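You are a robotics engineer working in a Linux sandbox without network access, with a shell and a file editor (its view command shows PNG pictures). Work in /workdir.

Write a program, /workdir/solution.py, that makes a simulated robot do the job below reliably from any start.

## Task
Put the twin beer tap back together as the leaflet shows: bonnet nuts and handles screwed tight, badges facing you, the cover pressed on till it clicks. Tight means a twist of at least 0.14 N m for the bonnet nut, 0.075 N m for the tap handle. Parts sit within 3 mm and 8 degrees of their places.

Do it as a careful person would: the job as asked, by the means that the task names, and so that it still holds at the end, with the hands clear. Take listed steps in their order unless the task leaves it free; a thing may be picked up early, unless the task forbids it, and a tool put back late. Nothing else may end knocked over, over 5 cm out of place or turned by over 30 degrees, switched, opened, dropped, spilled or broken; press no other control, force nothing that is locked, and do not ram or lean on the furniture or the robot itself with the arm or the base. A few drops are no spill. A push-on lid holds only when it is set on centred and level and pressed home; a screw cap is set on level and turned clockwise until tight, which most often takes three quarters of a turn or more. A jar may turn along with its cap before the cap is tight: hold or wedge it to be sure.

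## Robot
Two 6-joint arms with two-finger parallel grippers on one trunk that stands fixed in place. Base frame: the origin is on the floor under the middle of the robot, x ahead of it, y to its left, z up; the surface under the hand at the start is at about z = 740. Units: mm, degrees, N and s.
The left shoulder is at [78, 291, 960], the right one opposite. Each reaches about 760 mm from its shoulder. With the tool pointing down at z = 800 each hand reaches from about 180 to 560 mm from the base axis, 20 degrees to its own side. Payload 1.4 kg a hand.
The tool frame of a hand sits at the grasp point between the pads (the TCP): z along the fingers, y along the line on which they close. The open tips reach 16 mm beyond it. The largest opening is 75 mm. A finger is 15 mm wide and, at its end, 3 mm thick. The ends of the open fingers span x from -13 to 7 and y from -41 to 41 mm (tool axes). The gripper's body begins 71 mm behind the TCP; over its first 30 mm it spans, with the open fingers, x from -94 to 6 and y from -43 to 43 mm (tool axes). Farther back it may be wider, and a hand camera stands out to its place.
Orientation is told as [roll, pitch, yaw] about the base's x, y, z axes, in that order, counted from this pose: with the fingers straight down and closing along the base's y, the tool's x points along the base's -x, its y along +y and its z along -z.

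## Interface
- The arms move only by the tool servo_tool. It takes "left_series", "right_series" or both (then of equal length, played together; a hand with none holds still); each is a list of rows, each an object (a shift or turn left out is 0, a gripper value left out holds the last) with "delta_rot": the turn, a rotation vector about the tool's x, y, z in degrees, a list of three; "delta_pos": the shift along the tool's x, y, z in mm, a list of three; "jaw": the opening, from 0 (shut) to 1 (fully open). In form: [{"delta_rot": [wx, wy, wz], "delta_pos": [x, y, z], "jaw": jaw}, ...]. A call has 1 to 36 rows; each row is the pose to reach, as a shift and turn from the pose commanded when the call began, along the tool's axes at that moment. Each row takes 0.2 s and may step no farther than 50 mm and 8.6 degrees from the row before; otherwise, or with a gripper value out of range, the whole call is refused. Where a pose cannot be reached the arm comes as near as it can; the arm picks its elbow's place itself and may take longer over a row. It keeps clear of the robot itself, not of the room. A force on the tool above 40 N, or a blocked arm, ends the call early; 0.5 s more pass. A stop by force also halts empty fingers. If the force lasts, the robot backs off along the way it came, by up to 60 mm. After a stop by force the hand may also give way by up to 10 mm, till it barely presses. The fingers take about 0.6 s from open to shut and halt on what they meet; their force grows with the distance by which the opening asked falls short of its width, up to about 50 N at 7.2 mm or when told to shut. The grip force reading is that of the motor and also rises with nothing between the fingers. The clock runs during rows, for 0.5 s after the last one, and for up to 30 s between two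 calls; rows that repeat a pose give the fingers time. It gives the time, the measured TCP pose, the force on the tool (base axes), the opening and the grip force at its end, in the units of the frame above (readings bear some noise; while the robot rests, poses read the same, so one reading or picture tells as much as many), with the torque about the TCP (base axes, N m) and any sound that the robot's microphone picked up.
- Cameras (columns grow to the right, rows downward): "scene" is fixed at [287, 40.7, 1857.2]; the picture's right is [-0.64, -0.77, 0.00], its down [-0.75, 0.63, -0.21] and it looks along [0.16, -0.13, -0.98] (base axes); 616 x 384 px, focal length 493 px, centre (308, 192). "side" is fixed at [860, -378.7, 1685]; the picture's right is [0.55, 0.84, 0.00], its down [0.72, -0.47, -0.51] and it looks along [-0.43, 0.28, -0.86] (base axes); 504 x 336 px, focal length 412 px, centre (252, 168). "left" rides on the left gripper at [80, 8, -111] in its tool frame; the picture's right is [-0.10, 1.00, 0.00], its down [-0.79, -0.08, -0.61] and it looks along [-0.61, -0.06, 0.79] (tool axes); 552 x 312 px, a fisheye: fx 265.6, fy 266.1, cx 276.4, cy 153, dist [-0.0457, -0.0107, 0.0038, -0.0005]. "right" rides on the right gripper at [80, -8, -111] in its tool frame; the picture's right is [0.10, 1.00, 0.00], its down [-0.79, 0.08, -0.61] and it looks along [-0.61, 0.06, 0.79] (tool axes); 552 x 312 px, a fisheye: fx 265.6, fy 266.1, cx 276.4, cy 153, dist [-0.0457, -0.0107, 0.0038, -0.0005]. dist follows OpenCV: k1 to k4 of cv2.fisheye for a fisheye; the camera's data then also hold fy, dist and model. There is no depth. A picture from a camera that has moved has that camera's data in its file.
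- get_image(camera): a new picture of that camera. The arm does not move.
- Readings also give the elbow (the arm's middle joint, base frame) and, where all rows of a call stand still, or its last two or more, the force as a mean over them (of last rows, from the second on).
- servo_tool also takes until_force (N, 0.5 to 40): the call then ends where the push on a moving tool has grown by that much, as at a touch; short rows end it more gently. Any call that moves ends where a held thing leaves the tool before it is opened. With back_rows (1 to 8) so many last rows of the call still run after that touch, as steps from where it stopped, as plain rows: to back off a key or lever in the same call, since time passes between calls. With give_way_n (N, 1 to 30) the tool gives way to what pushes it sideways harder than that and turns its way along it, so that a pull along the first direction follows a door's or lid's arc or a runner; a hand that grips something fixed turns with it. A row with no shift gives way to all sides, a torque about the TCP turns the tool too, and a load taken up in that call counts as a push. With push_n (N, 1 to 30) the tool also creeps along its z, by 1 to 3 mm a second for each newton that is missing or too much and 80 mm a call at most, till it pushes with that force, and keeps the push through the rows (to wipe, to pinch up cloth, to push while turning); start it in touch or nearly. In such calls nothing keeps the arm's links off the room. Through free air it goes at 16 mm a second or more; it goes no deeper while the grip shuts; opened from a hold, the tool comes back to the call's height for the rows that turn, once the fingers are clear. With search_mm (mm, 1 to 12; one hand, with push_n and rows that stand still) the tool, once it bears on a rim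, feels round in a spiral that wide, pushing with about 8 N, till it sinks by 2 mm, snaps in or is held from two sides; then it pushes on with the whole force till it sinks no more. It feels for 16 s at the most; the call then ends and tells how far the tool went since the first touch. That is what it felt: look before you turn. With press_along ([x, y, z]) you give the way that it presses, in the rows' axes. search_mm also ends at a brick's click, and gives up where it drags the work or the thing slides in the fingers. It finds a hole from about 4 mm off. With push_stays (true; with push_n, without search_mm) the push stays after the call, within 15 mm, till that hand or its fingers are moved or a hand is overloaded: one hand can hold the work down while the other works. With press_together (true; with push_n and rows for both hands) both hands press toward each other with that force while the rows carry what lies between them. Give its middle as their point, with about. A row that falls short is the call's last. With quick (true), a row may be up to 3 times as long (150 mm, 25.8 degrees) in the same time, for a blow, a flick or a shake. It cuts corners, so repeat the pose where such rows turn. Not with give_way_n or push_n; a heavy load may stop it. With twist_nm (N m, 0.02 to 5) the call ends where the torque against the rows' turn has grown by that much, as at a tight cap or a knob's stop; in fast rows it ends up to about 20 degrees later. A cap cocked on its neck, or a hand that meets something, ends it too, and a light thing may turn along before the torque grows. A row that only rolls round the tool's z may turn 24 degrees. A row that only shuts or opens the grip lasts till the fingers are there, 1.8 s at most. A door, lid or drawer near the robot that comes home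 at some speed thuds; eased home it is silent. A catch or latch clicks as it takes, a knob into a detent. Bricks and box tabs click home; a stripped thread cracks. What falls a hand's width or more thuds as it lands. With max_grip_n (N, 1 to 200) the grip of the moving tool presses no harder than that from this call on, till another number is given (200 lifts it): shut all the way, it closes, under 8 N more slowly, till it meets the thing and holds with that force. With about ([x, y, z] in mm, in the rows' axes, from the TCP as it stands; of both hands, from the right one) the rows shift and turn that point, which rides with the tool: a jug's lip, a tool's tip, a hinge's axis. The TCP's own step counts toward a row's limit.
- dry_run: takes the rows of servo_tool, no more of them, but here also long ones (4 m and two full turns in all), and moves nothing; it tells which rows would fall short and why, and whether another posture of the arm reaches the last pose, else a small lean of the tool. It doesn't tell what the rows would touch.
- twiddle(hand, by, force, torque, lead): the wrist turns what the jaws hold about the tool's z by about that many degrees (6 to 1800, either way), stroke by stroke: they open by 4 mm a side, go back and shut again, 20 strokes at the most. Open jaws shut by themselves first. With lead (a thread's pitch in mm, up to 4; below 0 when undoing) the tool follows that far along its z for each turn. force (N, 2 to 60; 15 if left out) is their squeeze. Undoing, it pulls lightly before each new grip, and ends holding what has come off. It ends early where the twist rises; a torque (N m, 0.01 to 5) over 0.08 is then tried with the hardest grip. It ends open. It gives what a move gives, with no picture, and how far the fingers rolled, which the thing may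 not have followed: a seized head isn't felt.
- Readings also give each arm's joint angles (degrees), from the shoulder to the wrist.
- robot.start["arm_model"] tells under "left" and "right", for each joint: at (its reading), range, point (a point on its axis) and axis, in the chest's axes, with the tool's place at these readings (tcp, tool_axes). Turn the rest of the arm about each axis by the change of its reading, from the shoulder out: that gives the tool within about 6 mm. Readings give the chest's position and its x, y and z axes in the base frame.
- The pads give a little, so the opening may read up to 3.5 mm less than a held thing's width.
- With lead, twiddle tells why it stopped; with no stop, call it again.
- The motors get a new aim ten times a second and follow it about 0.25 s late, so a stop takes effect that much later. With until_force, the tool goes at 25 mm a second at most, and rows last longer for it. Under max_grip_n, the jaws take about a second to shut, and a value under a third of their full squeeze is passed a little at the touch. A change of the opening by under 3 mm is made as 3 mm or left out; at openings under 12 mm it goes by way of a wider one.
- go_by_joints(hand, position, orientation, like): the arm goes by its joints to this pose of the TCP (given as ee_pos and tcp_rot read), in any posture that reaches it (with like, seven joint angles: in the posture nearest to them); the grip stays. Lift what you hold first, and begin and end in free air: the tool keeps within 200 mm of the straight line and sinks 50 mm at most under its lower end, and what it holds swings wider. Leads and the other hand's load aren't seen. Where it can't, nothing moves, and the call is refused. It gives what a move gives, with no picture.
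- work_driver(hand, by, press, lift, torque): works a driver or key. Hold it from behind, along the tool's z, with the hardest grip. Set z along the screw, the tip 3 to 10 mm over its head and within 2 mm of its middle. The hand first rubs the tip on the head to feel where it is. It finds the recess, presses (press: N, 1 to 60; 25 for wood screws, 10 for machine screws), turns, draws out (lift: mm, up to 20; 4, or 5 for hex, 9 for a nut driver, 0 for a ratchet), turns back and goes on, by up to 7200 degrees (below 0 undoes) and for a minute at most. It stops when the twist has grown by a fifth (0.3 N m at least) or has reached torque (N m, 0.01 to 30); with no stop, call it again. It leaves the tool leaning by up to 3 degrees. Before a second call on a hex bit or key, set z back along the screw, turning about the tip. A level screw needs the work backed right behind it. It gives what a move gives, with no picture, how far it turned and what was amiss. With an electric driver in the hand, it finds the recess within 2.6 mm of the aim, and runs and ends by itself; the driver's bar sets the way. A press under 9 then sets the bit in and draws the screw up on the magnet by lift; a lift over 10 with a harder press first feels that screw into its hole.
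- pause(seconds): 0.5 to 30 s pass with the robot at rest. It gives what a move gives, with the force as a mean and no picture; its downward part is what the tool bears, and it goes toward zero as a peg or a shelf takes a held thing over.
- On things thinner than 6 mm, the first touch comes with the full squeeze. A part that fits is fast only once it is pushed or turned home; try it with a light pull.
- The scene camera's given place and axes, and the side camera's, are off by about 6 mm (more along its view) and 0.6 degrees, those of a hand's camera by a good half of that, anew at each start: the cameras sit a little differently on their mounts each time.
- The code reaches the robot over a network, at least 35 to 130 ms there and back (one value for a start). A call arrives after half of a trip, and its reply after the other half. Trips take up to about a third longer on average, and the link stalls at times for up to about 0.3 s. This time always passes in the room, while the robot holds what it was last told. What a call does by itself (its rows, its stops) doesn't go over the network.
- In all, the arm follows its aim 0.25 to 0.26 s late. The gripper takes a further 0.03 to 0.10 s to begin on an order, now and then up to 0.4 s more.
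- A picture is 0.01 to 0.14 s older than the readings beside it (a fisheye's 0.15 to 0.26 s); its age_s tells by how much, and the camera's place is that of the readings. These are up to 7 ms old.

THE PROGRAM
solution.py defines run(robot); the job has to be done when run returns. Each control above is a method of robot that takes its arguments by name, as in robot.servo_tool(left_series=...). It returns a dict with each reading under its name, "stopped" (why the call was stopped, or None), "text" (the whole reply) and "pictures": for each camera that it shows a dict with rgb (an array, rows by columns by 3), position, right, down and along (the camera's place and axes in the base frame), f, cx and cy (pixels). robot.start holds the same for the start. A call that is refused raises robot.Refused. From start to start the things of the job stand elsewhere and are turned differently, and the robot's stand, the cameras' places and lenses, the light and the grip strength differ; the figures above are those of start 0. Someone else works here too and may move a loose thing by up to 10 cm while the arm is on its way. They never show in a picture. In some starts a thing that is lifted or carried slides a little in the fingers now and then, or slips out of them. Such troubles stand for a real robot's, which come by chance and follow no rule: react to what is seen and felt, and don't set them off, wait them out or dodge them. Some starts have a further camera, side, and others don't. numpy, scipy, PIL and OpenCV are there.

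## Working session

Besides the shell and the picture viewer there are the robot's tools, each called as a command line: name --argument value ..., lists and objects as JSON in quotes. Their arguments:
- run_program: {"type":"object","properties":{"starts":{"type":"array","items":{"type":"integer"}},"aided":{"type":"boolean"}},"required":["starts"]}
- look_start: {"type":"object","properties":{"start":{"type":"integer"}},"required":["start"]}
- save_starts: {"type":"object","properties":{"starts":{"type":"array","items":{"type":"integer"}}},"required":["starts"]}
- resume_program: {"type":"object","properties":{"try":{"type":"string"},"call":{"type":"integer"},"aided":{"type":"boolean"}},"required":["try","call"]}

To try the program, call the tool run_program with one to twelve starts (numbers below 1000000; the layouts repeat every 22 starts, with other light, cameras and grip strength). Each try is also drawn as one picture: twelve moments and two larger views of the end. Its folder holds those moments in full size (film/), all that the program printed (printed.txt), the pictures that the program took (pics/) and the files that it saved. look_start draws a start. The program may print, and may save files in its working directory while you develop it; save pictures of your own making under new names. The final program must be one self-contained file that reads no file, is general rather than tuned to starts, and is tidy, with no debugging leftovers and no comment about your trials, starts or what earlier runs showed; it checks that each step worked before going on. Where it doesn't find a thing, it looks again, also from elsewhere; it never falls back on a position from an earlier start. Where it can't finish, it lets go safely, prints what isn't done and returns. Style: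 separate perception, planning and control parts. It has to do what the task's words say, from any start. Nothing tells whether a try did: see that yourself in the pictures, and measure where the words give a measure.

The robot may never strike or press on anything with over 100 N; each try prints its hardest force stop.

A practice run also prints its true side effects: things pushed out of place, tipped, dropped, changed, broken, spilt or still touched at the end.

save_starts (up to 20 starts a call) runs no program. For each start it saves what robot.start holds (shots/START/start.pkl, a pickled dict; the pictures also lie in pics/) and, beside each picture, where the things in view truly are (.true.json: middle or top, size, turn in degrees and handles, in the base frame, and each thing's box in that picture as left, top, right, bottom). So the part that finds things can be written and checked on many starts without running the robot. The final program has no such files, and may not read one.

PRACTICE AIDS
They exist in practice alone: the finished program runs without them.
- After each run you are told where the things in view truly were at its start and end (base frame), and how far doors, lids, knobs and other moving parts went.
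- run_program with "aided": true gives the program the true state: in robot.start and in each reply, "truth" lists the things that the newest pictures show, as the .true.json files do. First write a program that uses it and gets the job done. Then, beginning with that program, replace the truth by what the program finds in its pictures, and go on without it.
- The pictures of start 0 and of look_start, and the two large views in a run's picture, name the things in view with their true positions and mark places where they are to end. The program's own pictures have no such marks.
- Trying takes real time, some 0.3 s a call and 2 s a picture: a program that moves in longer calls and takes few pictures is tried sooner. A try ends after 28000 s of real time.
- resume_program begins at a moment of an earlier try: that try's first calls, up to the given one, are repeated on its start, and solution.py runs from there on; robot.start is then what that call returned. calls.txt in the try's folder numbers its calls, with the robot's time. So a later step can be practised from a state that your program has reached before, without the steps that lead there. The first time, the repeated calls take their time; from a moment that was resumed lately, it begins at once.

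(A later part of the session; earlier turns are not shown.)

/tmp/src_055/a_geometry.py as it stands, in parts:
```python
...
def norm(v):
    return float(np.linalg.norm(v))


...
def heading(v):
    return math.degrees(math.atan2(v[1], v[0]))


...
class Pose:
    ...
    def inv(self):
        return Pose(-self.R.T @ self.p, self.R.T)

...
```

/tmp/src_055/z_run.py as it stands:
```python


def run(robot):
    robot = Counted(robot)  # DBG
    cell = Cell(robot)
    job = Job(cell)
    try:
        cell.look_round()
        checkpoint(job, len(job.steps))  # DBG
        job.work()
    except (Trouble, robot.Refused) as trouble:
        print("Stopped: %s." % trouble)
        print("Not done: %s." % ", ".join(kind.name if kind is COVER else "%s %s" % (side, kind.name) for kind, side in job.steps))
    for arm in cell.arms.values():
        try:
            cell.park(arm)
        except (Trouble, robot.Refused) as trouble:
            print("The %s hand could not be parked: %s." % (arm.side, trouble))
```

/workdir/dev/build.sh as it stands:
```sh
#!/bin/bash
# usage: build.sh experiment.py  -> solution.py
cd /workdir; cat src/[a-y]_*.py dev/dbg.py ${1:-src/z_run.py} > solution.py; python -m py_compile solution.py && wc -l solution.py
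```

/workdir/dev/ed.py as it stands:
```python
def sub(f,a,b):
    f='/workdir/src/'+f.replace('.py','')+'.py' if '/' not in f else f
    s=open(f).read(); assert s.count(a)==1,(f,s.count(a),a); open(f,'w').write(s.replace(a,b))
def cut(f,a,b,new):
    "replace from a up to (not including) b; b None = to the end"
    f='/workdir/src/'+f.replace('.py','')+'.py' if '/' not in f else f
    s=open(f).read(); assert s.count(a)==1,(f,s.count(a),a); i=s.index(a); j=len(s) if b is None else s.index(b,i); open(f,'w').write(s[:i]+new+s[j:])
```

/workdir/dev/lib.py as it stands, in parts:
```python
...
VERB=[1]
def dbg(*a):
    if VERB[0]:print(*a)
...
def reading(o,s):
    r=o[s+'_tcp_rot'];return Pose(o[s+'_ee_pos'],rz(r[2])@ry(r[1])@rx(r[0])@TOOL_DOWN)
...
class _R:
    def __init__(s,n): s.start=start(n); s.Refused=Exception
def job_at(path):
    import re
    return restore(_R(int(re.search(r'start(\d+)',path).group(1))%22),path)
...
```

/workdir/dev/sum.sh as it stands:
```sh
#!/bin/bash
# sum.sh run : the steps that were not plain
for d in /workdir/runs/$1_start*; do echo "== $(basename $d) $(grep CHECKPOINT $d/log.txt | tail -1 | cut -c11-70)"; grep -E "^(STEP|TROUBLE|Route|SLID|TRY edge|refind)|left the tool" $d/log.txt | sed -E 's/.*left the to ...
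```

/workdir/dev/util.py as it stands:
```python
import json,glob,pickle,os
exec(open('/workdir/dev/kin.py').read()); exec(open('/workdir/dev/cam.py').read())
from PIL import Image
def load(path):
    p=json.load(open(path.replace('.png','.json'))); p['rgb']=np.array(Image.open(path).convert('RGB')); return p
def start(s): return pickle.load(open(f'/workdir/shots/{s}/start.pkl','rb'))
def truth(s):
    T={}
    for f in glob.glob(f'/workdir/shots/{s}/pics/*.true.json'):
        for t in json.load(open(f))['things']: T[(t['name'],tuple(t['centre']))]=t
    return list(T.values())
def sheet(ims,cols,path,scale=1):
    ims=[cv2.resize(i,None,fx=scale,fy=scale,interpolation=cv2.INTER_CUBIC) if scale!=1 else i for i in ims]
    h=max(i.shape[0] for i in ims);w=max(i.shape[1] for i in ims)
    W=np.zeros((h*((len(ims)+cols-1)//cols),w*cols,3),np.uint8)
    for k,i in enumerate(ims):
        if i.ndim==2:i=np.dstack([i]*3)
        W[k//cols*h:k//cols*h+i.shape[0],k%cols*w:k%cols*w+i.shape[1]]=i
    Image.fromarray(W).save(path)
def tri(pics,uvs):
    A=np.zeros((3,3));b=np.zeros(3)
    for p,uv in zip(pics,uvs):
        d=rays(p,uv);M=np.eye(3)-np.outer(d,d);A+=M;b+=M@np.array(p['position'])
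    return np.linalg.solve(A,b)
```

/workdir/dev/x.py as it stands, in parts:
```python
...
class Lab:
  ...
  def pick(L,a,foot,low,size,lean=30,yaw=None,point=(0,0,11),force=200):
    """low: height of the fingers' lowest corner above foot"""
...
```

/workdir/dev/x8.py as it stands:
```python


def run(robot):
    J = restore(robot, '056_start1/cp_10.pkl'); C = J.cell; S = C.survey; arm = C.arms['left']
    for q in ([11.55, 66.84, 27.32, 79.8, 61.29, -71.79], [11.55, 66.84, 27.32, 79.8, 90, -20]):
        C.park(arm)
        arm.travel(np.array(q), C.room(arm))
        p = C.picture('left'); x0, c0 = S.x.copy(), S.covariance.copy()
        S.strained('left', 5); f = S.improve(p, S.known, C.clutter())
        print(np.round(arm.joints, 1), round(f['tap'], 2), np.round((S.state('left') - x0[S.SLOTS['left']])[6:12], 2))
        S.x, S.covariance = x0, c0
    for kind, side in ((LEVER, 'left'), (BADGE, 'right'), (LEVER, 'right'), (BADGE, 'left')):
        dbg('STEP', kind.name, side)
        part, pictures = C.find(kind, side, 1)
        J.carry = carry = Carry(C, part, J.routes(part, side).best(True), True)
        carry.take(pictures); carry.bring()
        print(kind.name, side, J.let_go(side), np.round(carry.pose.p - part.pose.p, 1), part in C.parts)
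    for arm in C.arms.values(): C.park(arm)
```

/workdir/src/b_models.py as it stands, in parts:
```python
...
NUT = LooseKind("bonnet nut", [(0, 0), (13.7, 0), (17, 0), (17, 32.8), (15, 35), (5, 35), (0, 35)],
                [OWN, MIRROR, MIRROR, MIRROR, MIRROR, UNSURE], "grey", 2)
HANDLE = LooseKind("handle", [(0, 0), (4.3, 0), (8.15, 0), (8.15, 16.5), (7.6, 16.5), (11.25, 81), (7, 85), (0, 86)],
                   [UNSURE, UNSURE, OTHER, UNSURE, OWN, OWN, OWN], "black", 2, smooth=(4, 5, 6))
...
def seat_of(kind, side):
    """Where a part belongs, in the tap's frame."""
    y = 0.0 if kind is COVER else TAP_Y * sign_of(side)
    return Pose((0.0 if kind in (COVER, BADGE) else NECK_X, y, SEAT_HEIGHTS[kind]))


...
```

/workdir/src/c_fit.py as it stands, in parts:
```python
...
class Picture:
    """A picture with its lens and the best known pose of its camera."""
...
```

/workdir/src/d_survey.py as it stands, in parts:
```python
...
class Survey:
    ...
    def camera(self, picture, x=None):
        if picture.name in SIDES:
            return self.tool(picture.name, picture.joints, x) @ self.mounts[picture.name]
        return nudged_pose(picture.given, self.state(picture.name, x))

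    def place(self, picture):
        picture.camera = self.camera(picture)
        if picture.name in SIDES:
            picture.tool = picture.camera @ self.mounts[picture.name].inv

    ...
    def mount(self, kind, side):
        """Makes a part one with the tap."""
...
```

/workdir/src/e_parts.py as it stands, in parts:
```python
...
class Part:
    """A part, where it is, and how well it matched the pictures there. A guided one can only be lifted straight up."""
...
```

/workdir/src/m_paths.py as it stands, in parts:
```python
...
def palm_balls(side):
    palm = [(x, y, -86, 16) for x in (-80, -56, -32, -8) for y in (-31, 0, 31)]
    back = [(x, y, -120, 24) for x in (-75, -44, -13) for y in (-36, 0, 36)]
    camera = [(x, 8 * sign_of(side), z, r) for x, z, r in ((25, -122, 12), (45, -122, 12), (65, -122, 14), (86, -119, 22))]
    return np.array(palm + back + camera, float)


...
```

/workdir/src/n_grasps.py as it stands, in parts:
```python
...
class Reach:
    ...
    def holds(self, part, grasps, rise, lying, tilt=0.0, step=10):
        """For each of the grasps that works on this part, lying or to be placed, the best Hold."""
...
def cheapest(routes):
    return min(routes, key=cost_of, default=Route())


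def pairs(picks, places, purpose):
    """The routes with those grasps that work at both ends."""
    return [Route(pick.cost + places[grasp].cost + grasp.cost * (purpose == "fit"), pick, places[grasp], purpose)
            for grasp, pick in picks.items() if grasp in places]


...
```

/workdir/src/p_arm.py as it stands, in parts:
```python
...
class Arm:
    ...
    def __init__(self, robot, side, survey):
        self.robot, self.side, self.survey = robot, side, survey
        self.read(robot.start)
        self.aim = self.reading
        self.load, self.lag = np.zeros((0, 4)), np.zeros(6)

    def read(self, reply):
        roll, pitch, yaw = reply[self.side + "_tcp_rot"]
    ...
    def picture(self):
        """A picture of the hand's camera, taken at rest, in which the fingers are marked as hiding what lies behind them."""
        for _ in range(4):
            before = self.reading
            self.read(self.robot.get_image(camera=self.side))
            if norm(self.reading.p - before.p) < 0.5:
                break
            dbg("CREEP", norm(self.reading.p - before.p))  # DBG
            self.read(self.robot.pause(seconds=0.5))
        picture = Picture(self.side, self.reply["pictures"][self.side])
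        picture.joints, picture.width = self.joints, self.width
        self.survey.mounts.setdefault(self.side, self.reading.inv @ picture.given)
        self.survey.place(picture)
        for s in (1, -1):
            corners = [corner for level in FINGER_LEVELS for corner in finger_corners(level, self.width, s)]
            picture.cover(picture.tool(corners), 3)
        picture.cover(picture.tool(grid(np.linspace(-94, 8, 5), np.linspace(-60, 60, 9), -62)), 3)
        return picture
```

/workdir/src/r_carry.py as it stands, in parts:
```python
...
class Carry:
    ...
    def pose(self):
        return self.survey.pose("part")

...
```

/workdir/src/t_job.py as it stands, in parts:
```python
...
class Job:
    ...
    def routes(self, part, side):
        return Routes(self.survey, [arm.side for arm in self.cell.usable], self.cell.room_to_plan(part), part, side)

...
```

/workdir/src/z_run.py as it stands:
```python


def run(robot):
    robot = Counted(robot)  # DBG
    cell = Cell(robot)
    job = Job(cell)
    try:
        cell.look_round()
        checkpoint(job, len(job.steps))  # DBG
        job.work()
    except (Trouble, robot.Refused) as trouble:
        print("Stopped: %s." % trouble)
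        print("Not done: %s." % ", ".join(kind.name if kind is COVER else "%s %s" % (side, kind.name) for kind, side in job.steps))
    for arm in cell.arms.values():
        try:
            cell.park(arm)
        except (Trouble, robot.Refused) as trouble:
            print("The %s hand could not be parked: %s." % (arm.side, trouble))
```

resume_program --try "056_start1" --call 134 --aided true

```text
start 1: the program crashed; ended at 195 s after 2 calls; force stops 0; side effects: none; picture: runs/058_start1/film.png
truly, at the start (base frame, mm): seat ring middle [370.0, -96.0, 746.0], turned 100.0 degrees; ball lever middle [509.0, 276.0, 788.0], turned -90.0 degrees; friction ring middle [570.0, 47.0, 750.0], turned -111.0 degrees; beer badge middle [509.0, 201.0, 783.0], turned -90.0 degrees; seat ring middle [390.0, -431.0, 746.0], turned -55.0 degrees; ball lever middle [448.0, -271.0, 788.0], turned -97.0 degrees; friction ring middle [481.0, -337.0, 751.0], turned 155.0 degrees; water badge middle [457.0, -197.0, 783.0], turned -97.0 degrees; bonnet nut middle [315.0, 61.0, 757.0], turned -160.0 degrees; tap handle middle [382.0, 6.0, 751.0], turned 96.0 degrees; bonnet nut middle [408.0, -184.0, 767.0], turned 87.0 degrees; tap handle middle [587.0, -322.0, 751.0], turned -73.0 degrees; manifold cover middle [241.0, 0.0, 747.0], turned 32.0 degrees; parts board middle [408.0, -266.0, 759.0], turned -97.0 degrees; parts board middle [469.0, 276.0, 759.0], turned -90.0 degrees
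truly, at the end (base frame, mm): seat ring middle [457.0, -81.0, 839.0], turned 109.0 degrees; ball lever middle [509.0, 276.0, 788.0], turned -90.0 degrees; friction ring middle [570.0, 47.0, 750.0], turned -111.0 degrees; beer badge middle [509.0, 201.0, 783.0], turned -90.0 degrees; seat ring middle [457.0, 60.0, 839.0], turned 4.0 degrees; ball lever middle [448.0, -271.0, 788.0], turned -97.0 degrees; friction ring middle [481.0, -337.0, 751.0], turned 155.0 degrees; water badge middle [457.0, -197.0, 783.0], turned -97.0 degrees; bonnet nut middle [315.0, 61.0, 757.0], turned -160.0 degrees; tap handle middle [382.0, 6.0, 751.0], turned 96.0 degrees; bonnet nut middle [408.0, -184.0, 767.0], turned 87.0 degrees; tap handle middle [587.0, -322.0, 751.0], turned -73.0 degrees; manifold cover middle [532.0, -10.0, 843.0], turned -58.0 degrees; parts board middle [469.0, 276.0, 759.0], turned -90.0 degrees; parts board middle [408.0, -266.0, 759.0], turned -97.0 degrees; leaflet middle [779.0, -140.0, 873.0], turned -96.0 degrees
Traceback (most recent call last):
  File "solution.py", line 2904, in run
    p = C.picture('left'); x0, c0 = S.x.copy(), S.covariance.copy()
  File "solution.py", line 2059, in picture
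    picture = self.arms[camera].picture()
  File "solution.py", line 2004, in picture
    self.read(self.robot.get_image(camera=self.side))
    ~~~~~~~~~^^^^^^^^^^^^^^^^^^^^^^^^^^^^^^^^^^^^^^^^
  File "solution.py", line 1885, in read
    roll, pitch, yaw = reply[self.side + "_tcp_rot"]
                       ~~~~~^^^^^^^^^^^^^^^^^^^^^^^^
KeyError: 'left_tcp_rot'
```

```bash
cd /workdir && cat > /tmp/e4.py <<'E'
from ed import *
cut('p_arm','''        for _ in range(4):
            before = self.reading''','''        picture.joints''','''        for _ in range(4):
            picture = Picture(self.side, self.robot.get_image(camera=self.side)["pictures"][self.side])
            self.mount = self.mount or self.reading.inv @ picture.given
            if norm(picture.given.p - self.reading(self.mount.p)) < 0.6:
                break
            dbg("CREEP", norm(picture.given.p - self.reading(self.mount.p)))  # DBG
            self.read(self.robot.pause(seconds=0.5))
''')
sub('p_arm','''self.survey.mounts.setdefault(self.side, self.reading.inv @ picture.given)''','''self.survey.mounts.setdefault(self.side, self.mount)''')
sub('p_arm','''        self.load, self.lag = np.zeros((0, 4)), np.zeros(6)
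''','''        self.load, self.lag = np.zeros((0, 4)), np.zeros(6)
        self.mount = self.reading.inv @ Picture(side, robot.get_image(camera=side)["pictures"][side]).given
''')
sub('p_arm','''            self.mount = self.mount or self.reading.inv @ picture.given
''','')
sub('p_arm','''        self.survey.mounts.setdefault(self.side, self.mount)
''','')
sub('p_arm','''self.mount = self.reading.inv @ Picture(side, robot.get_image(camera=side)["pictures"][side]).given''','''self.mount = survey.mounts[side] = self.reading.inv @ Picture(side, robot.get_image(camera=side)["pictures"][side]).given''')
sub('/workdir/dev/lib.py','''    def __init__(s,n): s.start=start(n); s.Refused=Exception
''','''    def __init__(s,n): s.start=start(n); s.Refused=Exception
    def get_image(s,camera): return s.start
''')
E
dev/py /tmp/e4.py; dev/build.sh dev/x8.py
```

```text
2912 solution.py
```

resume_program --try "056_start1" --call 134 --aided true

```text
start 1: the program ran to its end; ended at 409 s after 162 calls; force stops 0; side effects: none; picture: runs/059_start1/film.png
truly, at the start (base frame, mm): seat ring middle [370.0, -96.0, 746.0], turned 100.0 degrees; ball lever middle [509.0, 276.0, 788.0], turned -90.0 degrees; friction ring middle [570.0, 47.0, 750.0], turned -111.0 degrees; beer badge middle [509.0, 201.0, 783.0], turned -90.0 degrees; seat ring middle [390.0, -431.0, 746.0], turned -55.0 degrees; ball lever middle [448.0, -271.0, 788.0], turned -97.0 degrees; friction ring middle [481.0, -337.0, 751.0], turned 155.0 degrees; water badge middle [457.0, -197.0, 783.0], turned -97.0 degrees; bonnet nut middle [315.0, 61.0, 757.0], turned -160.0 degrees; tap handle middle [382.0, 6.0, 751.0], turned 96.0 degrees; bonnet nut middle [408.0, -184.0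, 767.0], turned 87.0 degrees; tap handle middle [587.0, -322.0, 751.0], turned -73.0 degrees; manifold cover middle [241.0, 0.0, 747.0], turned 32.0 degrees; parts board middle [408.0, -266.0, 759.0], turned -97.0 degrees; parts board middle [469.0, 276.0, 759.0], turned -90.0 degrees
truly, at the end (base frame, mm): seat ring middle [457.0, -81.0, 839.0], turned 109.0 degrees; ball lever middle [508.0, 276.0, 788.0], turned -88.0 degrees; friction ring middle [570.0, 47.0, 750.0], turned -111.0 degrees; beer badge middle [508.0, 202.0, 783.0], turned -91.0 degrees; seat ring middle [457.0, 60.0, 839.0], turned 4.0 degrees; ball lever middle [447.0, -271.0, 788.0], turned -97.0 degrees; friction ring middle [480.0, -337.0, 750.0], turned 155.0 degrees; water badge middle [456.0, -197.0, 783.0], turned -97.0 degrees; bonnet nut middle [315.0, 61.0, 757.0], turned -160.0 degrees; tap handle middle [382.0, 6.0, 751.0], turned 96.0 degrees; bonnet nut middle [407.0, -184.0, 767.0], turned 86.0 degrees; tap handle middle [587.0, -322.0, 751.0], turned -73.0 degrees; manifold cover middle [532.0, -10.0, 843.0], turned -58.0 degrees; parts board middle [407.0, -267.0, 759.0], turned -97.0 degrees; parts board middle [467.0, 277.0, 759.0], turned -90.0 degrees
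[ 11.6  65.8  29.4  78.7  61.7 -71.2] 0.63 [-0.07  0.17  0.21  0.39 -0.1  -0.06]
[ 11.5  66.8  27.7  79.9  89.8 -19.6] 0.64 [-0.04  0.01  0.42  0.19 -0.29 -0.05]
ball lever left False [ 0.5 -0.6  0.6] True
badge right False [ 1.3  0.4 -0.8] True
ball lever right False [ 1.   0.5 -0.5] True
badge left False [ 1.6  0.  -0.2] True
```

```bash
cd /workdir && dev/build.sh
```

```text
2912 solution.py
```

run_program --starts '[1,5,18,7,16,20]' --aided true

```text
start 1: the program ran to its end; ended at 1668 s after 1054 calls; force stops 1, the hardest at 40 N; side effects: none; picture: runs/060_start1/film.png
truly, at the start (base frame, mm): seat ring middle [370.0, -96.0, 746.0], turned 100.0 degrees; ball lever middle [509.0, 276.0, 788.0], turned -90.0 degrees; friction ring middle [570.0, 47.0, 750.0], turned -111.0 degrees; beer badge middle [509.0, 201.0, 783.0], turned -90.0 degrees; seat ring middle [390.0, -431.0, 746.0], turned -55.0 degrees; ball lever middle [448.0, -271.0, 788.0], turned -97.0 degrees; friction ring middle [481.0, -337.0, 751.0], turned 155.0 degrees; water badge middle [457.0, -197.0, 783.0], turned -97.0 degrees; bonnet nut middle [315.0, 61.0, 757.0], turned -160.0 degrees; tap handle middle [382.0, 6.0, 751.0], turned 96.0 degrees; bonnet nut middle [408.0, -184.0, 767.0], turned 87.0 degrees; tap handle middle [587.0, -322.0, 751.0], turned -73.0 degrees; manifold cover middle [241.0, 0.0, 747.0], turned 32.0 degrees; parts board middle [408.0, -266.0, 759.0], turned -97.0 degrees; parts board middle [469.0, 276.0, 759.0], turned -90.0 degrees
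truly, at the end (base frame, mm): ball lever middle [457.0, 60.0, 855.0], turned -92.0 degrees; beer badge middle [532.0, 59.0, 861.0], turned -90.0 degrees; ball lever middle [457.0, -81.0, 855.0], turned -91.0 degrees; water badge middle [532.0, -81.0, 861.0], turned -91.0 degrees; bonnet nut middle [457.0, 60.0, 849.0], turned -138.0 degrees; tap handle middle [457.0, -81.0, 922.0], turned 166.0 degrees; bonnet nut middle [457.0, -80.0, 849.0], turned 106.0 degrees; tap handle middle [457.0, 60.0, 922.0], turned -152.0 degrees; manifold cover middle [532.0, -10.0, 843.0], turned -28.0 degrees; parts board middle [408.0, -267.0, 759.0], turned -97.0 degrees; parts board middle [469.0, 276.0, 759.0], turned -90.0 degrees

start 5: the program ran to its end; ended at 1759 s after 1062 calls; force stops 0; side effects: none; picture: runs/060_start5/film.png
truly, at the start (base frame, mm): seat ring middle [346.0, -180.0, 746.0], turned -101.0 degrees; ball lever middle [575.0, 172.0, 788.0], turned -73.0 degrees; friction ring middle [643.0, 62.0, 749.0], turned -100.0 degrees; beer badge middle [597.0, 100.0, 783.0], turned -73.0 degrees; seat ring middle [524.0, -241.0, 746.0], turned -74.0 degrees; ball lever middle [403.0, -386.0, 788.0], turned -64.0 degrees; friction ring middle [636.0, -259.0, 744.0], turned -69.0 degrees; water badge middle [370.0, -318.0, 783.0], turned -64.0 degrees; bonnet nut middle [340.0, -40.0, 757.0], turned -28.0 degrees; tap handle middle [469.0, 293.0, 751.0], turned 108.0 degrees; bonnet nut middle [401.0, -495.0, 767.0], turned -153.0 degrees; tap handle middle [569.0, -233.0, 756.0], turned -78.0 degrees; manifold cover middle [423.0, -132.0, 747.0], turned 10.0 degrees; parts board middle [367.0, -403.0, 759.0], turned -64.0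 degrees
truly, at the end (base frame, mm): ball lever middle [457.0, -40.0, 855.0], turned -90.0 degrees; friction ring middle [457.0, -40.0, 858.0], turned -107.0 degrees; beer badge middle [533.0, -41.0, 861.0], turned -90.0 degrees; ball lever middle [456.0, -180.0, 855.0], turned -92.0 degrees; water badge middle [532.0, -181.0, 861.0], turned -90.0 degrees; bonnet nut middle [457.0, -40.0, 849.0], turned -119.0 degrees; tap handle middle [457.0, -40.0, 922.0], turned 30.0 degrees; bonnet nut middle [457.0, -180.0, 849.0], turned -103.0 degrees; tap handle middle [456.0, -180.0, 922.0], turned -97.0 degrees; manifold cover middle [532.0, -110.0, 843.0], turned 50.0 degrees; parts board middle [367.0, -403.0, 759.0], turned -64.0 degrees; parts board middle [536.0, 160.0, 759.0], turned -73.0 degrees

start 18: the program ran to its end; ended at 729 s after 569 calls; force stops 0; side effects: none; picture: runs/060_start18/film.png
truly, at the start (base frame, mm): seat ring middle [364.0, 112.0, 746.0], turned -4.0 degrees; ball lever middle [540.0, 143.0, 788.0], turned -82.0 degrees; friction ring middle [490.0, 10.0, 750.0], turned -169.0 degrees; beer badge middle [551.0, 69.0, 783.0], turned -82.0 degrees; seat ring middle [443.0, -195.0, 746.0], turned 146.0 degrees; ball lever middle [471.0, -399.0, 788.0], turned -61.0 degrees; friction ring middle [570.0, -217.0, 750.0], turned 154.0 degrees; water badge middle [435.0, -333.0, 783.0], turned -61.0 degrees; bonnet nut middle [429.0, -128.0, 757.0], turned -6.0 degrees; tap handle middle [393.0, 341.0, 751.0], turned 108.0 degrees; bonnet nut middle [393.0, -371.0, 767.0], turned 133.0 degrees; tap handle middle [479.0, -282.0, 750.0], turned 68.0 degrees; manifold cover middle [292.0, -123.0, 747.0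], turned -56.0 degrees; parts board middle [500.0, 138.0, 759.0], turned -82.0 degrees; parts board middle [436.0, -418.0, 759.0], turned -61.0 degrees
truly, at the end (base frame, mm): seat ring middle [457.0, -90.0, 839.0], turned -30.0 degrees; ball lever middle [458.0, -91.0, 855.0], turned -89.0 degrees; friction ring middle [458.0, -91.0, 858.0], turned -108.0 degrees; beer badge middle [551.0, 69.0, 783.0], turned -82.0 degrees; seat ring middle [457.0, -231.0, 839.0], turned 150.0 degrees; ball lever middle [458.0, -231.0, 855.0], turned -89.0 degrees; friction ring middle [570.0, -217.0, 750.0], turned 154.0 degrees; water badge middle [435.0, -333.0, 783.0], turned -61.0 degrees; bonnet nut middle [429.0, -128.0, 757.0], turned -6.0 degrees; tap handle middle [393.0, 341.0, 751.0], turned 108.0 degrees; bonnet nut middle [393.0, -371.0, 767.0], turned 133.0 degrees; tap handle middle [479.0, -282.0, 750.0], turned 68.0 degrees; manifold cover middle [532.0, -160.0, 843.0], turned -96.0 degrees; parts board middle [436.0, -418.0, 759.0], turned -61.0 degrees; parts board middle [500.0, 138.0, 759.0], turned -82.0 degrees
Stopped: no friction ring could be found.
Not done: right friction ring, left bonnet nut, right bonnet nut, left handle, right handle, left badge, right badge.

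start 7: the program ran to its end; ended at 1696 s after 1030 calls; force stops 0; side effects: none; picture: runs/060_start7/film.png
truly, at the start (base frame, mm): seat ring middle [303.0, 132.0, 746.0], turned 115.0 degrees; ball lever middle [523.0, 123.0, 788.0], turned -96.0 degrees; friction ring middle [716.0, 6.0, 744.0], turned 164.0 degrees; beer badge middle [514.0, 49.0, 783.0], turned -96.0 degrees; seat ring middle [325.0, -523.0, 746.0], turned -125.0 degrees; ball lever middle [537.0, -425.0, 788.0], turned -90.0 degrees; friction ring middle [618.0, -358.0, 744.0], turned 148.0 degrees; water badge middle [537.0, -350.0, 783.0], turned -90.0 degrees; bonnet nut middle [509.0, 185.0, 767.0], turned -128.0 degrees; tap handle middle [629.0, 82.0, 751.0], turned 76.0 degrees; bonnet nut middle [681.0, -534.0, 757.0], turned -133.0 degrees; tap handle middle [371.0, -435.0, 751.0], turned 30.0 degrees; manifold cover middle [454.0, -194.0, 747.0], turned 18.0 degrees; parts board middle [497.0, -425.0, 759.0], turned -90.0 degrees; parts board middle [483.0, 128.0, 759.0], turned -96.0 degrees
truly, at the end (base frame, mm): ball lever middle [506.0, -91.0, 855.0], turned -90.0 degrees; beer badge middle [582.0, -90.0, 861.0], turned -90.0 degrees; ball lever middle [507.0, -230.0, 855.0], turned -90.0 degrees; friction ring middle [507.0, -230.0, 858.0], turned 123.0 degrees; water badge middle [582.0, -230.0, 861.0], turned -90.0 degrees; bonnet nut middle [507.0, -90.0, 849.0], turned -159.0 degrees; tap handle middle [506.0, -91.0, 922.0], turned -71.0 degrees; bonnet nut middle [507.0, -230.0, 849.0], turned -133.0 degrees; tap handle middle [507.0, -230.0, 922.0], turned 138.0 degrees; manifold cover middle [582.0, -160.0, 843.0], turned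 68.0 degrees; parts board middle [497.0, -425.0, 759.0], turned -90.0 degrees; parts board middle [483.0, 128.0, 759.0], turned -96.0 degrees

start 16: the program ran to its end; ended at 1688 s after 1309 calls; force stops 0; side effects: none; picture: runs/060_start16/film.png
truly, at the start (base frame, mm): seat ring middle [485.0, 421.0, 746.0], turned -161.0 degrees; ball lever middle [481.0, 229.0, 788.0], turned -80.0 degrees; friction ring middle [330.0, -59.0, 744.0], turned -147.0 degrees; beer badge middle [494.0, 155.0, 783.0], turned -80.0 degrees; seat ring middle [700.0, -410.0, 746.0], turned 56.0 degrees; ball lever middle [593.0, -298.0, 788.0], turned -76.0 degrees; friction ring middle [314.0, -376.0, 744.0], turned 59.0 degrees; water badge middle [574.0, -226.0, 783.0], turned -76.0 degrees; bonnet nut middle [435.0, 59.0, 757.0], turned -164.0 degrees; tap handle middle [421.0, 290.0, 761.0], turned -103.0 degrees; bonnet nut middle [411.0, -266.0, 757.0], turned 52.0 degrees; tap handle middle [646.0, -394.0, 760.0], turned 176.0 degrees; manifold cover middle [276.0, 12.0, 747.0], turned 40.0 degrees; parts board middle [441.0, 222.0, 759.0], turned -80.0 degrees
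truly, at the end (base frame, mm): ball lever middle [456.0, 10.0, 855.0], turned -90.0 degrees; friction ring middle [456.0, 10.0, 858.0], turned -143.0 degrees; beer badge middle [532.0, 9.0, 861.0], turned -89.0 degrees; seat ring middle [457.0, -130.0, 839.0], turned 91.0 degrees; ball lever middle [457.0, -130.0, 855.0], turned -90.0 degrees; friction ring middle [457.0, -130.0, 858.0], turned 134.0 degrees; water badge middle [532.0, -130.0, 861.0], turned -89.0 degrees; bonnet nut middle [457.0, 10.0, 849.0], turned -153.0 degrees; tap handle middle [456.0, 10.0, 922.0], turned 157.0 degrees; bonnet nut middle [457.0, -130.0, 849.0], turned 79.0 degrees; tap handle middle [457.0, -130.0, 922.0], turned -139.0 degrees; manifold cover middle [532.0, -60.0, 843.0], turned -10.0 degrees; parts board middle [441.0, 222.0, 759.0], turned -80.0 degrees; parts board middle [554.0, -308.0, 759.0], turned -76.0 degrees

start 20: the program ran to its end; ended at 1480 s after 893 calls; force stops 0; side effects: none; picture: runs/060_start20/film.png
truly, at the start (base frame, mm): seat ring middle [479.0, 88.0, 746.0], turned 165.0 degrees; ball lever middle [557.0, 244.0, 788.0], turned -87.0 degrees; friction ring middle [419.0, 54.0, 744.0], turned 58.0 degrees; beer badge middle [561.0, 169.0, 783.0], turned -87.0 degrees; seat ring middle [444.0, -159.0, 746.0], turned -66.0 degrees; ball lever middle [475.0, -372.0, 788.0], turned -112.0 degrees; friction ring middle [352.0, -414.0, 754.0], turned 173.0 degrees; water badge middle [503.0, -303.0, 783.0], turned -112.0 degrees; bonnet nut middle [295.0, -37.0, 757.0], turned -41.0 degrees; tap handle middle [527.0, 377.0, 757.0], turned 18.0 degrees; bonnet nut middle [478.0, -263.0, 767.0], turned -101.0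 degrees; tap handle middle [326.0, -502.0, 751.0], turned -159.0 degrees; manifold cover middle [424.0, -45.0, 747.0], turned -63.0 degrees; parts board middle [438.0, -358.0, 759.0], turned -112.0 degrees; parts board middle [517.0, 242.0, 759.0], turned -87.0 degrees
truly, at the end (base frame, mm): ball lever middle [456.0, 10.0, 855.0], turned -91.0 degrees; beer badge middle [532.0, 10.0, 861.0], turned -90.0 degrees; ball lever middle [457.0, -130.0, 855.0], turned -92.0 degrees; water badge middle [532.0, -130.0, 861.0], turned -90.0 degrees; bonnet nut middle [457.0, 10.0, 849.0], turned 5.0 degrees; tap handle middle [456.0, 10.0, 922.0], turned 65.0 degrees; bonnet nut middle [457.0, -130.0, 849.0], turned -60.0 degrees; tap handle middle [457.0, -130.0, 922.0], turned -159.0 degrees; manifold cover middle [532.0, -60.0, 843.0], turned -73.0 degrees; parts board middle [438.0, -358.0, 759.0], turned -112.0 degrees; parts board middle [517.0, 242.0, 759.0], turned -87.0 degrees
```

```bash
cd /workdir; dev/sum.sh 060 520; grep -c CREEP runs/060_*/log.txt | tr '\n' ' '; awk '/^STEP friction ring right/{f=1} f' runs/060_start18/log.txt | grep -E "^(measure|inspect|stock|Route|TROUBLE)" | cut -c1-230
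```

```text
== 060_start1  0 call 1053 real 1264 cpu 190 rss 444
friction ring left: fric drag 7.17 left 46 46 [39 56 10] 0 | !the left hand cannot reach that far | fric fit 1.28 right 3 50 [-52 -327 12] 48 | e | 
friction ring right: fric drag 9.02 left 47 47 [37 58 10] 0 | fric fit 3.87 left 40 50 [36 118 10] 90 | e | 
handle left: hand fit 2.09 left 38 50 [-150 16 10] 88 | !the left hand met something | hand fit 1.34 right 18 70 [55 -314 11] 88 | e | e | 
handle right: hand fit 1.92 right 37 50 [-150 16 10] 87 | !the right hand met something | hand fit 2.46 left 37 50 [-150 16 10] 87 | !the left hand met something | hand fit 2.59 right 37 50 [-150 16 10] 87 | e | 
== 060_start16  0 call 1308 real 1234 cpu 144 rss 417
seat ring right: seat rest 4.02 right 40 40 [169 -351 6] 1 | seat fit 0.58 right 11 10 [-184 -477 6] 1 | e | 
friction ring left: fric fit 0.83 left 20 20 [-202 1 4] 1 | e | e | e | 
handle right: !the right hand was stopped on its way | hand fit 2.26 right 30 80 [115 -335 20] 86 | e | 
== 060_start18  7 call 449 real 449 cpu 81 rss 430
seat ring left: seat fit 0.7 right 20 20 [-168 272 6] 1 | !the seat ring is no longer where it was | seat fit 0.74 right 20 20 [-197 321 6] 1 | e | 
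friction ring left: fric rest 3.86 left 22 20 [-43 170 10] 90 | fric fit 0.75 right 20 20 [-204 174 4] 0 | e | e | 
friction ring right: !no friction ring could be found | 
== 060_start20  0 call 892 real 1105 cpu 158 rss 427
friction ring right: fric fit 0.74 right 10 10 [-179 -354 14] 0 | !the friction ring is no longer where it was | fric fit 0.74 right 10 10 [-123 -356 14] 0 | e | e | 
bonnet nut left: bonn fit 0.86 left 20 20 [-237 23 17] 1 | DROP | !the bonnet nut slipped out of the fingers | bonn fit 0.89 left 20 20 [-235 26 17] 1 | refind [0.66 0.63] | 
== 060_start5  0 call 1061 real 1237 cpu 183 rss 481
seat ring right: seat rest 9.89 right 25 25 [-8 -132 6] 0 | S | seat fit 0.54 right 1 0 [-258 124 6] 1 | e | 
friction ring left: fric rest 6.26 left 35 30 [109 172 10] 33 | fric fit 1.86 left 29 60 [-165 198 10] 89 | S | e | 
friction ring right: fric fit 0.91 right 20 20 [103 -149 4] 0 | !the fingers missed the friction ring | fric fit 1.07 right 30 30 [113 -145 4] 0 | e | 
handle left: hand fit 0.58 left 7 80 [-62 403 11] 87 | e | e | !the right hand was stopped on its way | refind [0.81 0.78] | 
handle right: hand rest 2.33 right 17 10 [42 -125 10] 86 | hand fit 0.91 right 28 60 [-242 110 10] 88 | e | 
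== 060_start7  0 call 1029 real 1212 cpu 183 rss 419
ball lever left: ball fit 1.09 left 40 40 [-60 283 48] 0 | e | S | !the left hand cannot reach that far | refind [0.55 0.53] | 
friction ring left: fric drag 28.69 left 59 59 [134 167 4] 1 | fric rest 2.87 right 46 45 [92 173 4] 1 | !the fingers missed the friction ring | fric drag 3.67 left 46 46 [113 188 4] 1 | fric fit 1.38 right 40 40 [40 187 4] 0 | e | 
friction ring right: fric fit 1.01 right 20 20 [37 -199 4] 0 | e | e | e | e | e | 
bonnet nut right: bonn fit 1.5 right 41 40 [100 -375 18] 1 | !the bonnet nut is no longer where it was | bonn fit 2.19 right 50 50 [100 -375 18] 0 | refind [0.63 0.6] | 
handle left: hand rest 2.58 left 38 40 [46 242 11] 87 | hand fit 0.63 right 18 70 [-292 162 10] 88 | e | 
runs/060_start1/log.txt:103 runs/060_start16/log.txt:285 runs/060_start18/log.txt:106 runs/060_start20/log.txt:26 runs/060_start5/log.txt:64 runs/060_start7/log.txt:74 stock [('badg', 551, 69, 783, 1.0), ('badg', 436, -332, 783, 1.0), ('hand', 481, -280, 750, 0.78), ('bonn', 429, -127, 757, 0.81), ('bonn', 393, -369, 767, 0.91), ('hand', 379, 340, 750, 0.85), ('bonn', 458, -267, 759, 0.39), ('bo
stock [('badg', 551, 69, 783, 1.0), ('badg', 436, -332, 783, 1.0), ('hand', 481, -280, 750, 0.78), ('bonn', 429, -127, 757, 0.81), ('bonn', 393, -369, 767, 0.91), ('hand', 379, 340, 750, 0.85), ('bonn', 458, -267, 759, 0.39), ('bo
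measure friction ring [(0, -82, 0.38, 0.69), (16, 30, 0.25, 0.6), (90, -22, 0.22, 0.72)]
inspect friction ring [550.13, -121.22, 749.87] 0.1 0.54
measure friction ring [(90, -180, 0.34, 0.74), (0, 173, 0.02, 0.36), (30, 94, 0.39, 0.58)]
inspect friction ring [555.86, -121.63, 755.89] 90.07 0.54
stock [('badg', 551, 69, 783, 1.0), ('badg', 436, -332, 783, 1.0), ('hand', 481, -280, 750, 0.78), ('bonn', 429, -127, 757, 0.81), ('bonn', 393, -369, 767, 0.91), ('hand', 379, 340, 750, 0.85), ('bonn', 458, -267, 759, 0.39), ('bo
measure friction ring [(39, 0, -0.01, 0.5)]
inspect friction ring [655.43, -70.94, 746.67] 38.99 0.22
measure friction ring [(90, -125, 0.21, 0.5), (0, -101, 0.19, 0.62)]
inspect friction ring [547.08, -124.68, 749.93] 0.07 0.4
measure friction ring [(90, -63, 0.32, 0.54), (0, -53, 0.33, 0.67), (22, -29, 0.34, 0.56)]
inspect friction ring [550.72, -121.03, 749.89] 0.01 0.5
TROUBLE friction ring right no friction ring could be found
```

```bash
cd /workdir && for s in 16 1; do grep CREEP runs/060_start$s/log.txt | awk '{b=int($2*5)/5; if(b>2)b=int($2); c[b]++} END{for(k in c) printf "%s:%d ", k, c[k]; print ""}' | tr ' ' '\n' | sort -n | tr '\n' ' '; echo; done; grep -B3 "^TROUBLE.*stopped on its way" runs/060_start{16,5}/log.txt | grep send | cut -c12-420 | tail -4; echo; grep -B4 "^TROUBLE.*cannot reach" runs/060_start{1,7}/log.txt | cut -c17-250; echo; grep -B5 "^TROUBLE.*met some" runs/060_start1/log.txt | grep -v "^improve" | cut -c1-230
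```

```text
 0.6:193 0.8:75 1:17 
 0.6:64 0.8:17 1:18 1.2:4 
art16/log.txt-  send r 26 to [611.1, -396.3, 843.8] err [3.5, 1.4, 3.8] [0.3, -0.1, 0.7] F [-0.2, -0.9, 1.2] T [0.03, 0.04, -0.02] w 34.5 0.0  
art16/log.txt-  send r 7 to [613.4, -398.6, 844.3] err [6.2, 5.9, 4.3] [-0.2, -0.6, -6.0] F [-2.9, 0.7, 1.6] T [-0.05, 0.0, 0.0] w 34.5 0.0  right hand out of reach, approached as far as the arm can: row 1 (row 1: the arm can't take that pose from this posture; short by 3.0 mm and 4.0 degrees)
art5/log.txt-  send l 21 to [234.6, 295.5, 1007.5] err [0.3, 1.0, -2.2] [-0.1, -0.1, -0.0] F [0.2, -0.2, -2.4] T [0.02, -0.01, 0.02] w 31.3 0.0  
art5/log.txt-  send r 15 to [229.7, -306.2, 1029.5] err [-215.8, -272.5, 22.5] [-19.8, 23.3, -87.0] F [-1.7, -0.7, -1.0] T [-0.02, -0.07, -0.02] w 34.0 0.0  right hand out of reach, approached as far as the arm can: row 1 (row 1: joint 4 at its end (1 is at the shoulder); short by 5.0 mm and 1.0 degrees)

log.txt-  send l 3 to [575.1, 54.2, 773.0] err [0.9, 0.2, 0.1] [0.1, -0.4, 0.0] F [2.6, -0.1, -1.1] T [0.05, 0.0, 0.05] w 0.0 35.6  
log.txt-  send l 2 to [574.2, 54.0, 772.9] err [0.7, -0.1, 0.6] [0.1, -0.4, 0.0] F [-2.1, -0.3, 0.9] T [-0.03, 0.0, 0.0] w 0.0 34.7  
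log.txt-  send l 3 to [574.1, 54.4, 769.6] err [0.7, 0.1, 2.2] [-0.1, -0.4, 0.0] F [-3.2, 1.7, 2.1] T [0.05, 0.02, -0.01] w 0.0 35.2  
log.txt-  send l 2 to [573.9, 54.3, 768.4] err [0.5, 0.1, 2.0] [-0.1, -0.3, 0.2] F [-2.3, 0.4, 1.4] T [0.03, -0.01, -0.02] w 0.0 35.4  
log.txt:TROUBLE friction ring left the left hand cannot reach that far

log.txt-slide? 3 63.44 156.18 70.76 157.91 [-10.16, -0.24, 17.25, 0.05, -11.89, -0.1]
log.txt-improve left doubt 5.8 ['tap', 'left board', 'right board'] [[392.0, 688.0], [0.0, 0.0], [36.0, 70.0]]
log.txt-T 32 ball l H fit 0.41 off [7.6, -4.5, 1.9] tilt 3 F [7, -6, 0] true 1.8 t11 e-t [-2, -3, -1]
log.txt-  send l 2 to [502.4, -91.1, 876.3] err [2.2, -0.2, -1.1] [-0.2, -0.3, -0.0] F [3.7, -3.1, -1.6] T [-0.03, -0.06, 0.0] w 21.5 0.1 {'max_grip_n': 200} 
log.txt:TROUBLE ball lever left the left hand cannot reach that far

  send l 2 to [413.9, 13.1, 767.5] err [6.5, 4.7, 6.7] [2.2, -2.4, 1.5] F [-6.3, -3.4, 10.2] T [0.56, -1.08, 0.31] w 31.2 0.3  
  send l 2 to [413.8, 12.7, 767.0] err [10.3, 6.3, 9.2] [2.9, -3.9, 1.9] F [-6.2, -2.5, 14.0] T [0.58, -1.24, 0.34] w 31.2 0.7  
  send l 4 to [414.8, 13.7, 765.3] err [13.3, 8.1, 13.1] [3.7, -5.1, 2.3] F [-13.2, 0.8, 19.0] T [0.82, -1.61, 0.45] w 31.2 1.0  
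  send l 4 to [414.5, 13.7, 764.6] err [18.1, 10.6, 17.2] [4.8, -6.9, 2.9] F [-12.3, -0.8, 22.4] T [0.92, -1.92, 0.49] w 31.2 0.8  
  send l 3 to [415.6, 13.7, 765.9] err [9.5, 5.5, 9.4] [2.8, -3.7, 1.8] F [-11.8, 2.1, 14.2] T [0.63, -1.32, 0.35] w 31.2 0.5  
TROUBLE handle left the left hand met something
--
T 130 handle - fit 0.71 off [-33.7, 94.2, -130.4] tilt 86 F [0, 0, 2] true -147.0 t87 e-t [2, 0, 0] ('lev', [-1, 0], 0)
  send r 3 to [412.8, 10.8, 770.2] err [3.8, 1.2, 8.6] [0.2, -1.4, -0.7] F [-12.1, -9.9, 15.6] T [1.52, -1.71, 0.39] w 30.4 0.1  
  send r 2 to [413.1, 10.8, 768.8] err [7.1, 1.4, 13.1] [0.2, -2.6, -1.8] F [-23.2, -18.5, 23.7] T [2.6, -3.05, 0.56] w 30.0 0.0  
  send r 2 to [413.4, 10.4, 771.5] err [10.9, 1.2, 20.1] [-0.0, -4.5, -3.5] F [-8.9, -6.1, 6.8] T [0.58, -0.85, 0.12] w 30.8 0.0  stops so far: 1, the hardest at 40 N / stopped in row 2 (right hand): the force on the tool passed i
  send r 2 to [413.0, 10.6, 771.1] err [0.3, 1.3, 2.3] [0.1, -0.2, 0.0] F [-11.0, -9.4, 8.9] T [1.07, -1.33, 0.24] w 30.8 0.1  stops so far: 1, the hardest at 40 N
TROUBLE handle right the right hand met something
--
  send l 2 to [414.2, 12.9, 767.1] err [11.0, 5.6, 5.8] [2.1, -2.5, 1.7] F [-5.8, -3.4, 9.0] T [0.53, -1.08, 0.32] w 30.4 0.5  stops so far: 1, the hardest at 40 N
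  send l 2 to [413.9, 12.7, 766.8] err [14.5, 7.2, 8.2] [3.1, -4.0, 2.0] F [-5.9, -1.0, 10.2] T [0.45, -1.03, 0.23] w 30.8 0.5  stops so far: 1, the hardest at 40 N
  send l 3 to [414.7, 13.6, 765.5] err [17.2, 8.9, 12.3] [3.5, -5.1, 2.3] F [-8.4, -1.3, 17.6] T [0.82, -1.51, 0.36] w 30.4 0.7  stops so far: 1, the hardest at 40 N
  send l 4 to [415.1, 14.4, 764.3] err [22.1, 12.2, 16.3] [5.0, -6.8, 3.0] F [-10.4, -2.7, 21.9] T [1.02, -1.91, 0.44] w 30.8 0.5  stops so far: 1, the hardest at 40 N
  send l 3 to [415.8, 14.1, 766.2] err [13.4, 6.1, 8.9] [2.6, -3.8, 1.8] F [-6.5, -2.9, 11.6] T [0.65, -1.05, 0.27] w 30.4 0.0  stops so far: 1, the hardest at 40 N
TROUBLE handle right the left hand met something
```

```bash
cd /workdir && sed -n 1,40p src/m_paths.py; cat > /tmp/a.py <<'E'
from lib import *
VERB[0]=0
J=job_at('060_start1/cp_4.pkl');C=J.cell;S=C.survey
part=min((p for p in C.parts if p.kind is HANDLE),key=lambda p:norm(p.middle-[382,6,751]))
print(part.middle,part.tilt,heading(part.pose.axis),S.pose('tap').p)
R=J.routes(part,'left')
for reach,places in zip(R.reaches,R.fitting):
    r=cheapest(pairs(reach.holds(part,places,45,True),places,'fit')); T=r.pick.tool
    nut=Part(NUT,S.pose('tap')@seat_of(NUT,'left')); P=T.inv(nut.surface); B=palm_balls(reach.side)
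    d=np.linalg.norm(P[:,None]-B[:,:3],axis=2)-B[:,3]; i,j=np.unravel_index(d.argmin(),d.shape)
    print(reach.side,r.cost,T.p,T.R.round(2).tolist(),'gap',d.min(),P[i],B[j])
    print(' contact in tool',[T.inv(np.array(c)).round().tolist() for c in ([445,52,864],[447,56,860],[431,51,890])],'lever top',T.inv(S.pose('left lever')((0,0,72))).round())
E
dev/py /tmp/a.py
```

```text
# ----------------------------------------------------------------------------
# Planning: clearance and paths
# ----------------------------------------------------------------------------

@lru_cache(maxsize=64)
def finger_balls(width):
    """Balls (x, y, z, radius) in the tool frame that stand for the two fingers."""
    balls = []
    for z in (15.3, 11, 6, 0, -7, -15, -25, -36, -48, -60):
        slope, back, thick = (np.interp(-z, -FINGER_LEVELS[:, 0], FINGER_LEVELS[:, k]) for k in (1, 2, 3))
        radius = min(thick / 2, 17.0 - z)
        for x in np.linspace(slope + radius, back - radius, 3 if z > 5 else 4):
            balls += [(x, s * (width / 2 + thick / 2), z, radius) for s in (1, -1)]
    return np.array(balls)


def palm_balls(side):
    palm = [(x, y, -86, 16) for x in (-80, -56, -32, -8) for y in (-31, 0, 31)]
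    back = [(x, y, -120, 24) for x in (-75, -44, -13) for y in (-36, 0, 36)]
    camera = [(x, 8 * sign_of(side), z, r) for x, z, r in ((25, -122, 12), (45, -122, 12), (65, -122, 14), (86, -119, 22))]
    return np.array(palm + back + camera, float)


def link_balls(joints, side):
    """The tool's pose, and balls in the base frame that stand for the forearm and the wrist."""
    tool, (_, elbow, pitch, yaw) = arm_chain(joints, side)
    balls = [np.r_[elbow + share * (pitch - elbow), 42] for share in (0, 0.25, 0.5, 0.75, 1)]
    return tool, np.array(balls + [np.r_[yaw, 45], np.r_[yaw + 0.5 * (yaw - pitch), 42], np.r_[yaw + 35 * tool.axis, 42]])


def upper_arm_balls(joints, side):
    root, elbow = arm_chain(joints, side)[1][:2]
    return np.array([np.r_[root + share * (elbow - root), 40] for share in (0.3, 0.55, 0.8)])


def placed(balls, pose):
    return np.column_stack([pose(balls[:, :3]), balls[:, 3]])

[369.95  -1.26 750.38] 86.50576027379392 19.686975633841836 [535.14 -10.22 740.  ]
left 1.634535912919948 [342.51 -10.99 759.98] [[-0.94, -0.34, -0.1], [-0.33, 0.94, -0.04], [0.11, -0.01, -0.99]] gap 7.694009235577887 [-105.39   28.96 -114.42] [ -75.   36. -120.   24.]
 contact in tool [[-105.0, 24.0, -117.0], [-109.0, 27.0, -113.0], [-89.0, 28.0, -141.0]] lever top [-118.   26. -146.]
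right 1.0858595977852543 [340.58 -11.68 760.3 ] [[-0.94, -0.34, 0.06], [-0.34, 0.94, 0.01], [-0.06, -0.01, -1.0]] gap 29.22373757517053 [-124.89   29.05  -80.84] [-80.  31. -86.  16.]
 contact in tool [[-126.0, 24.0, -96.0], [-129.0, 27.0, -92.0], [-114.0, 28.0, -123.0]] lever top [-144.   26. -123.]
```

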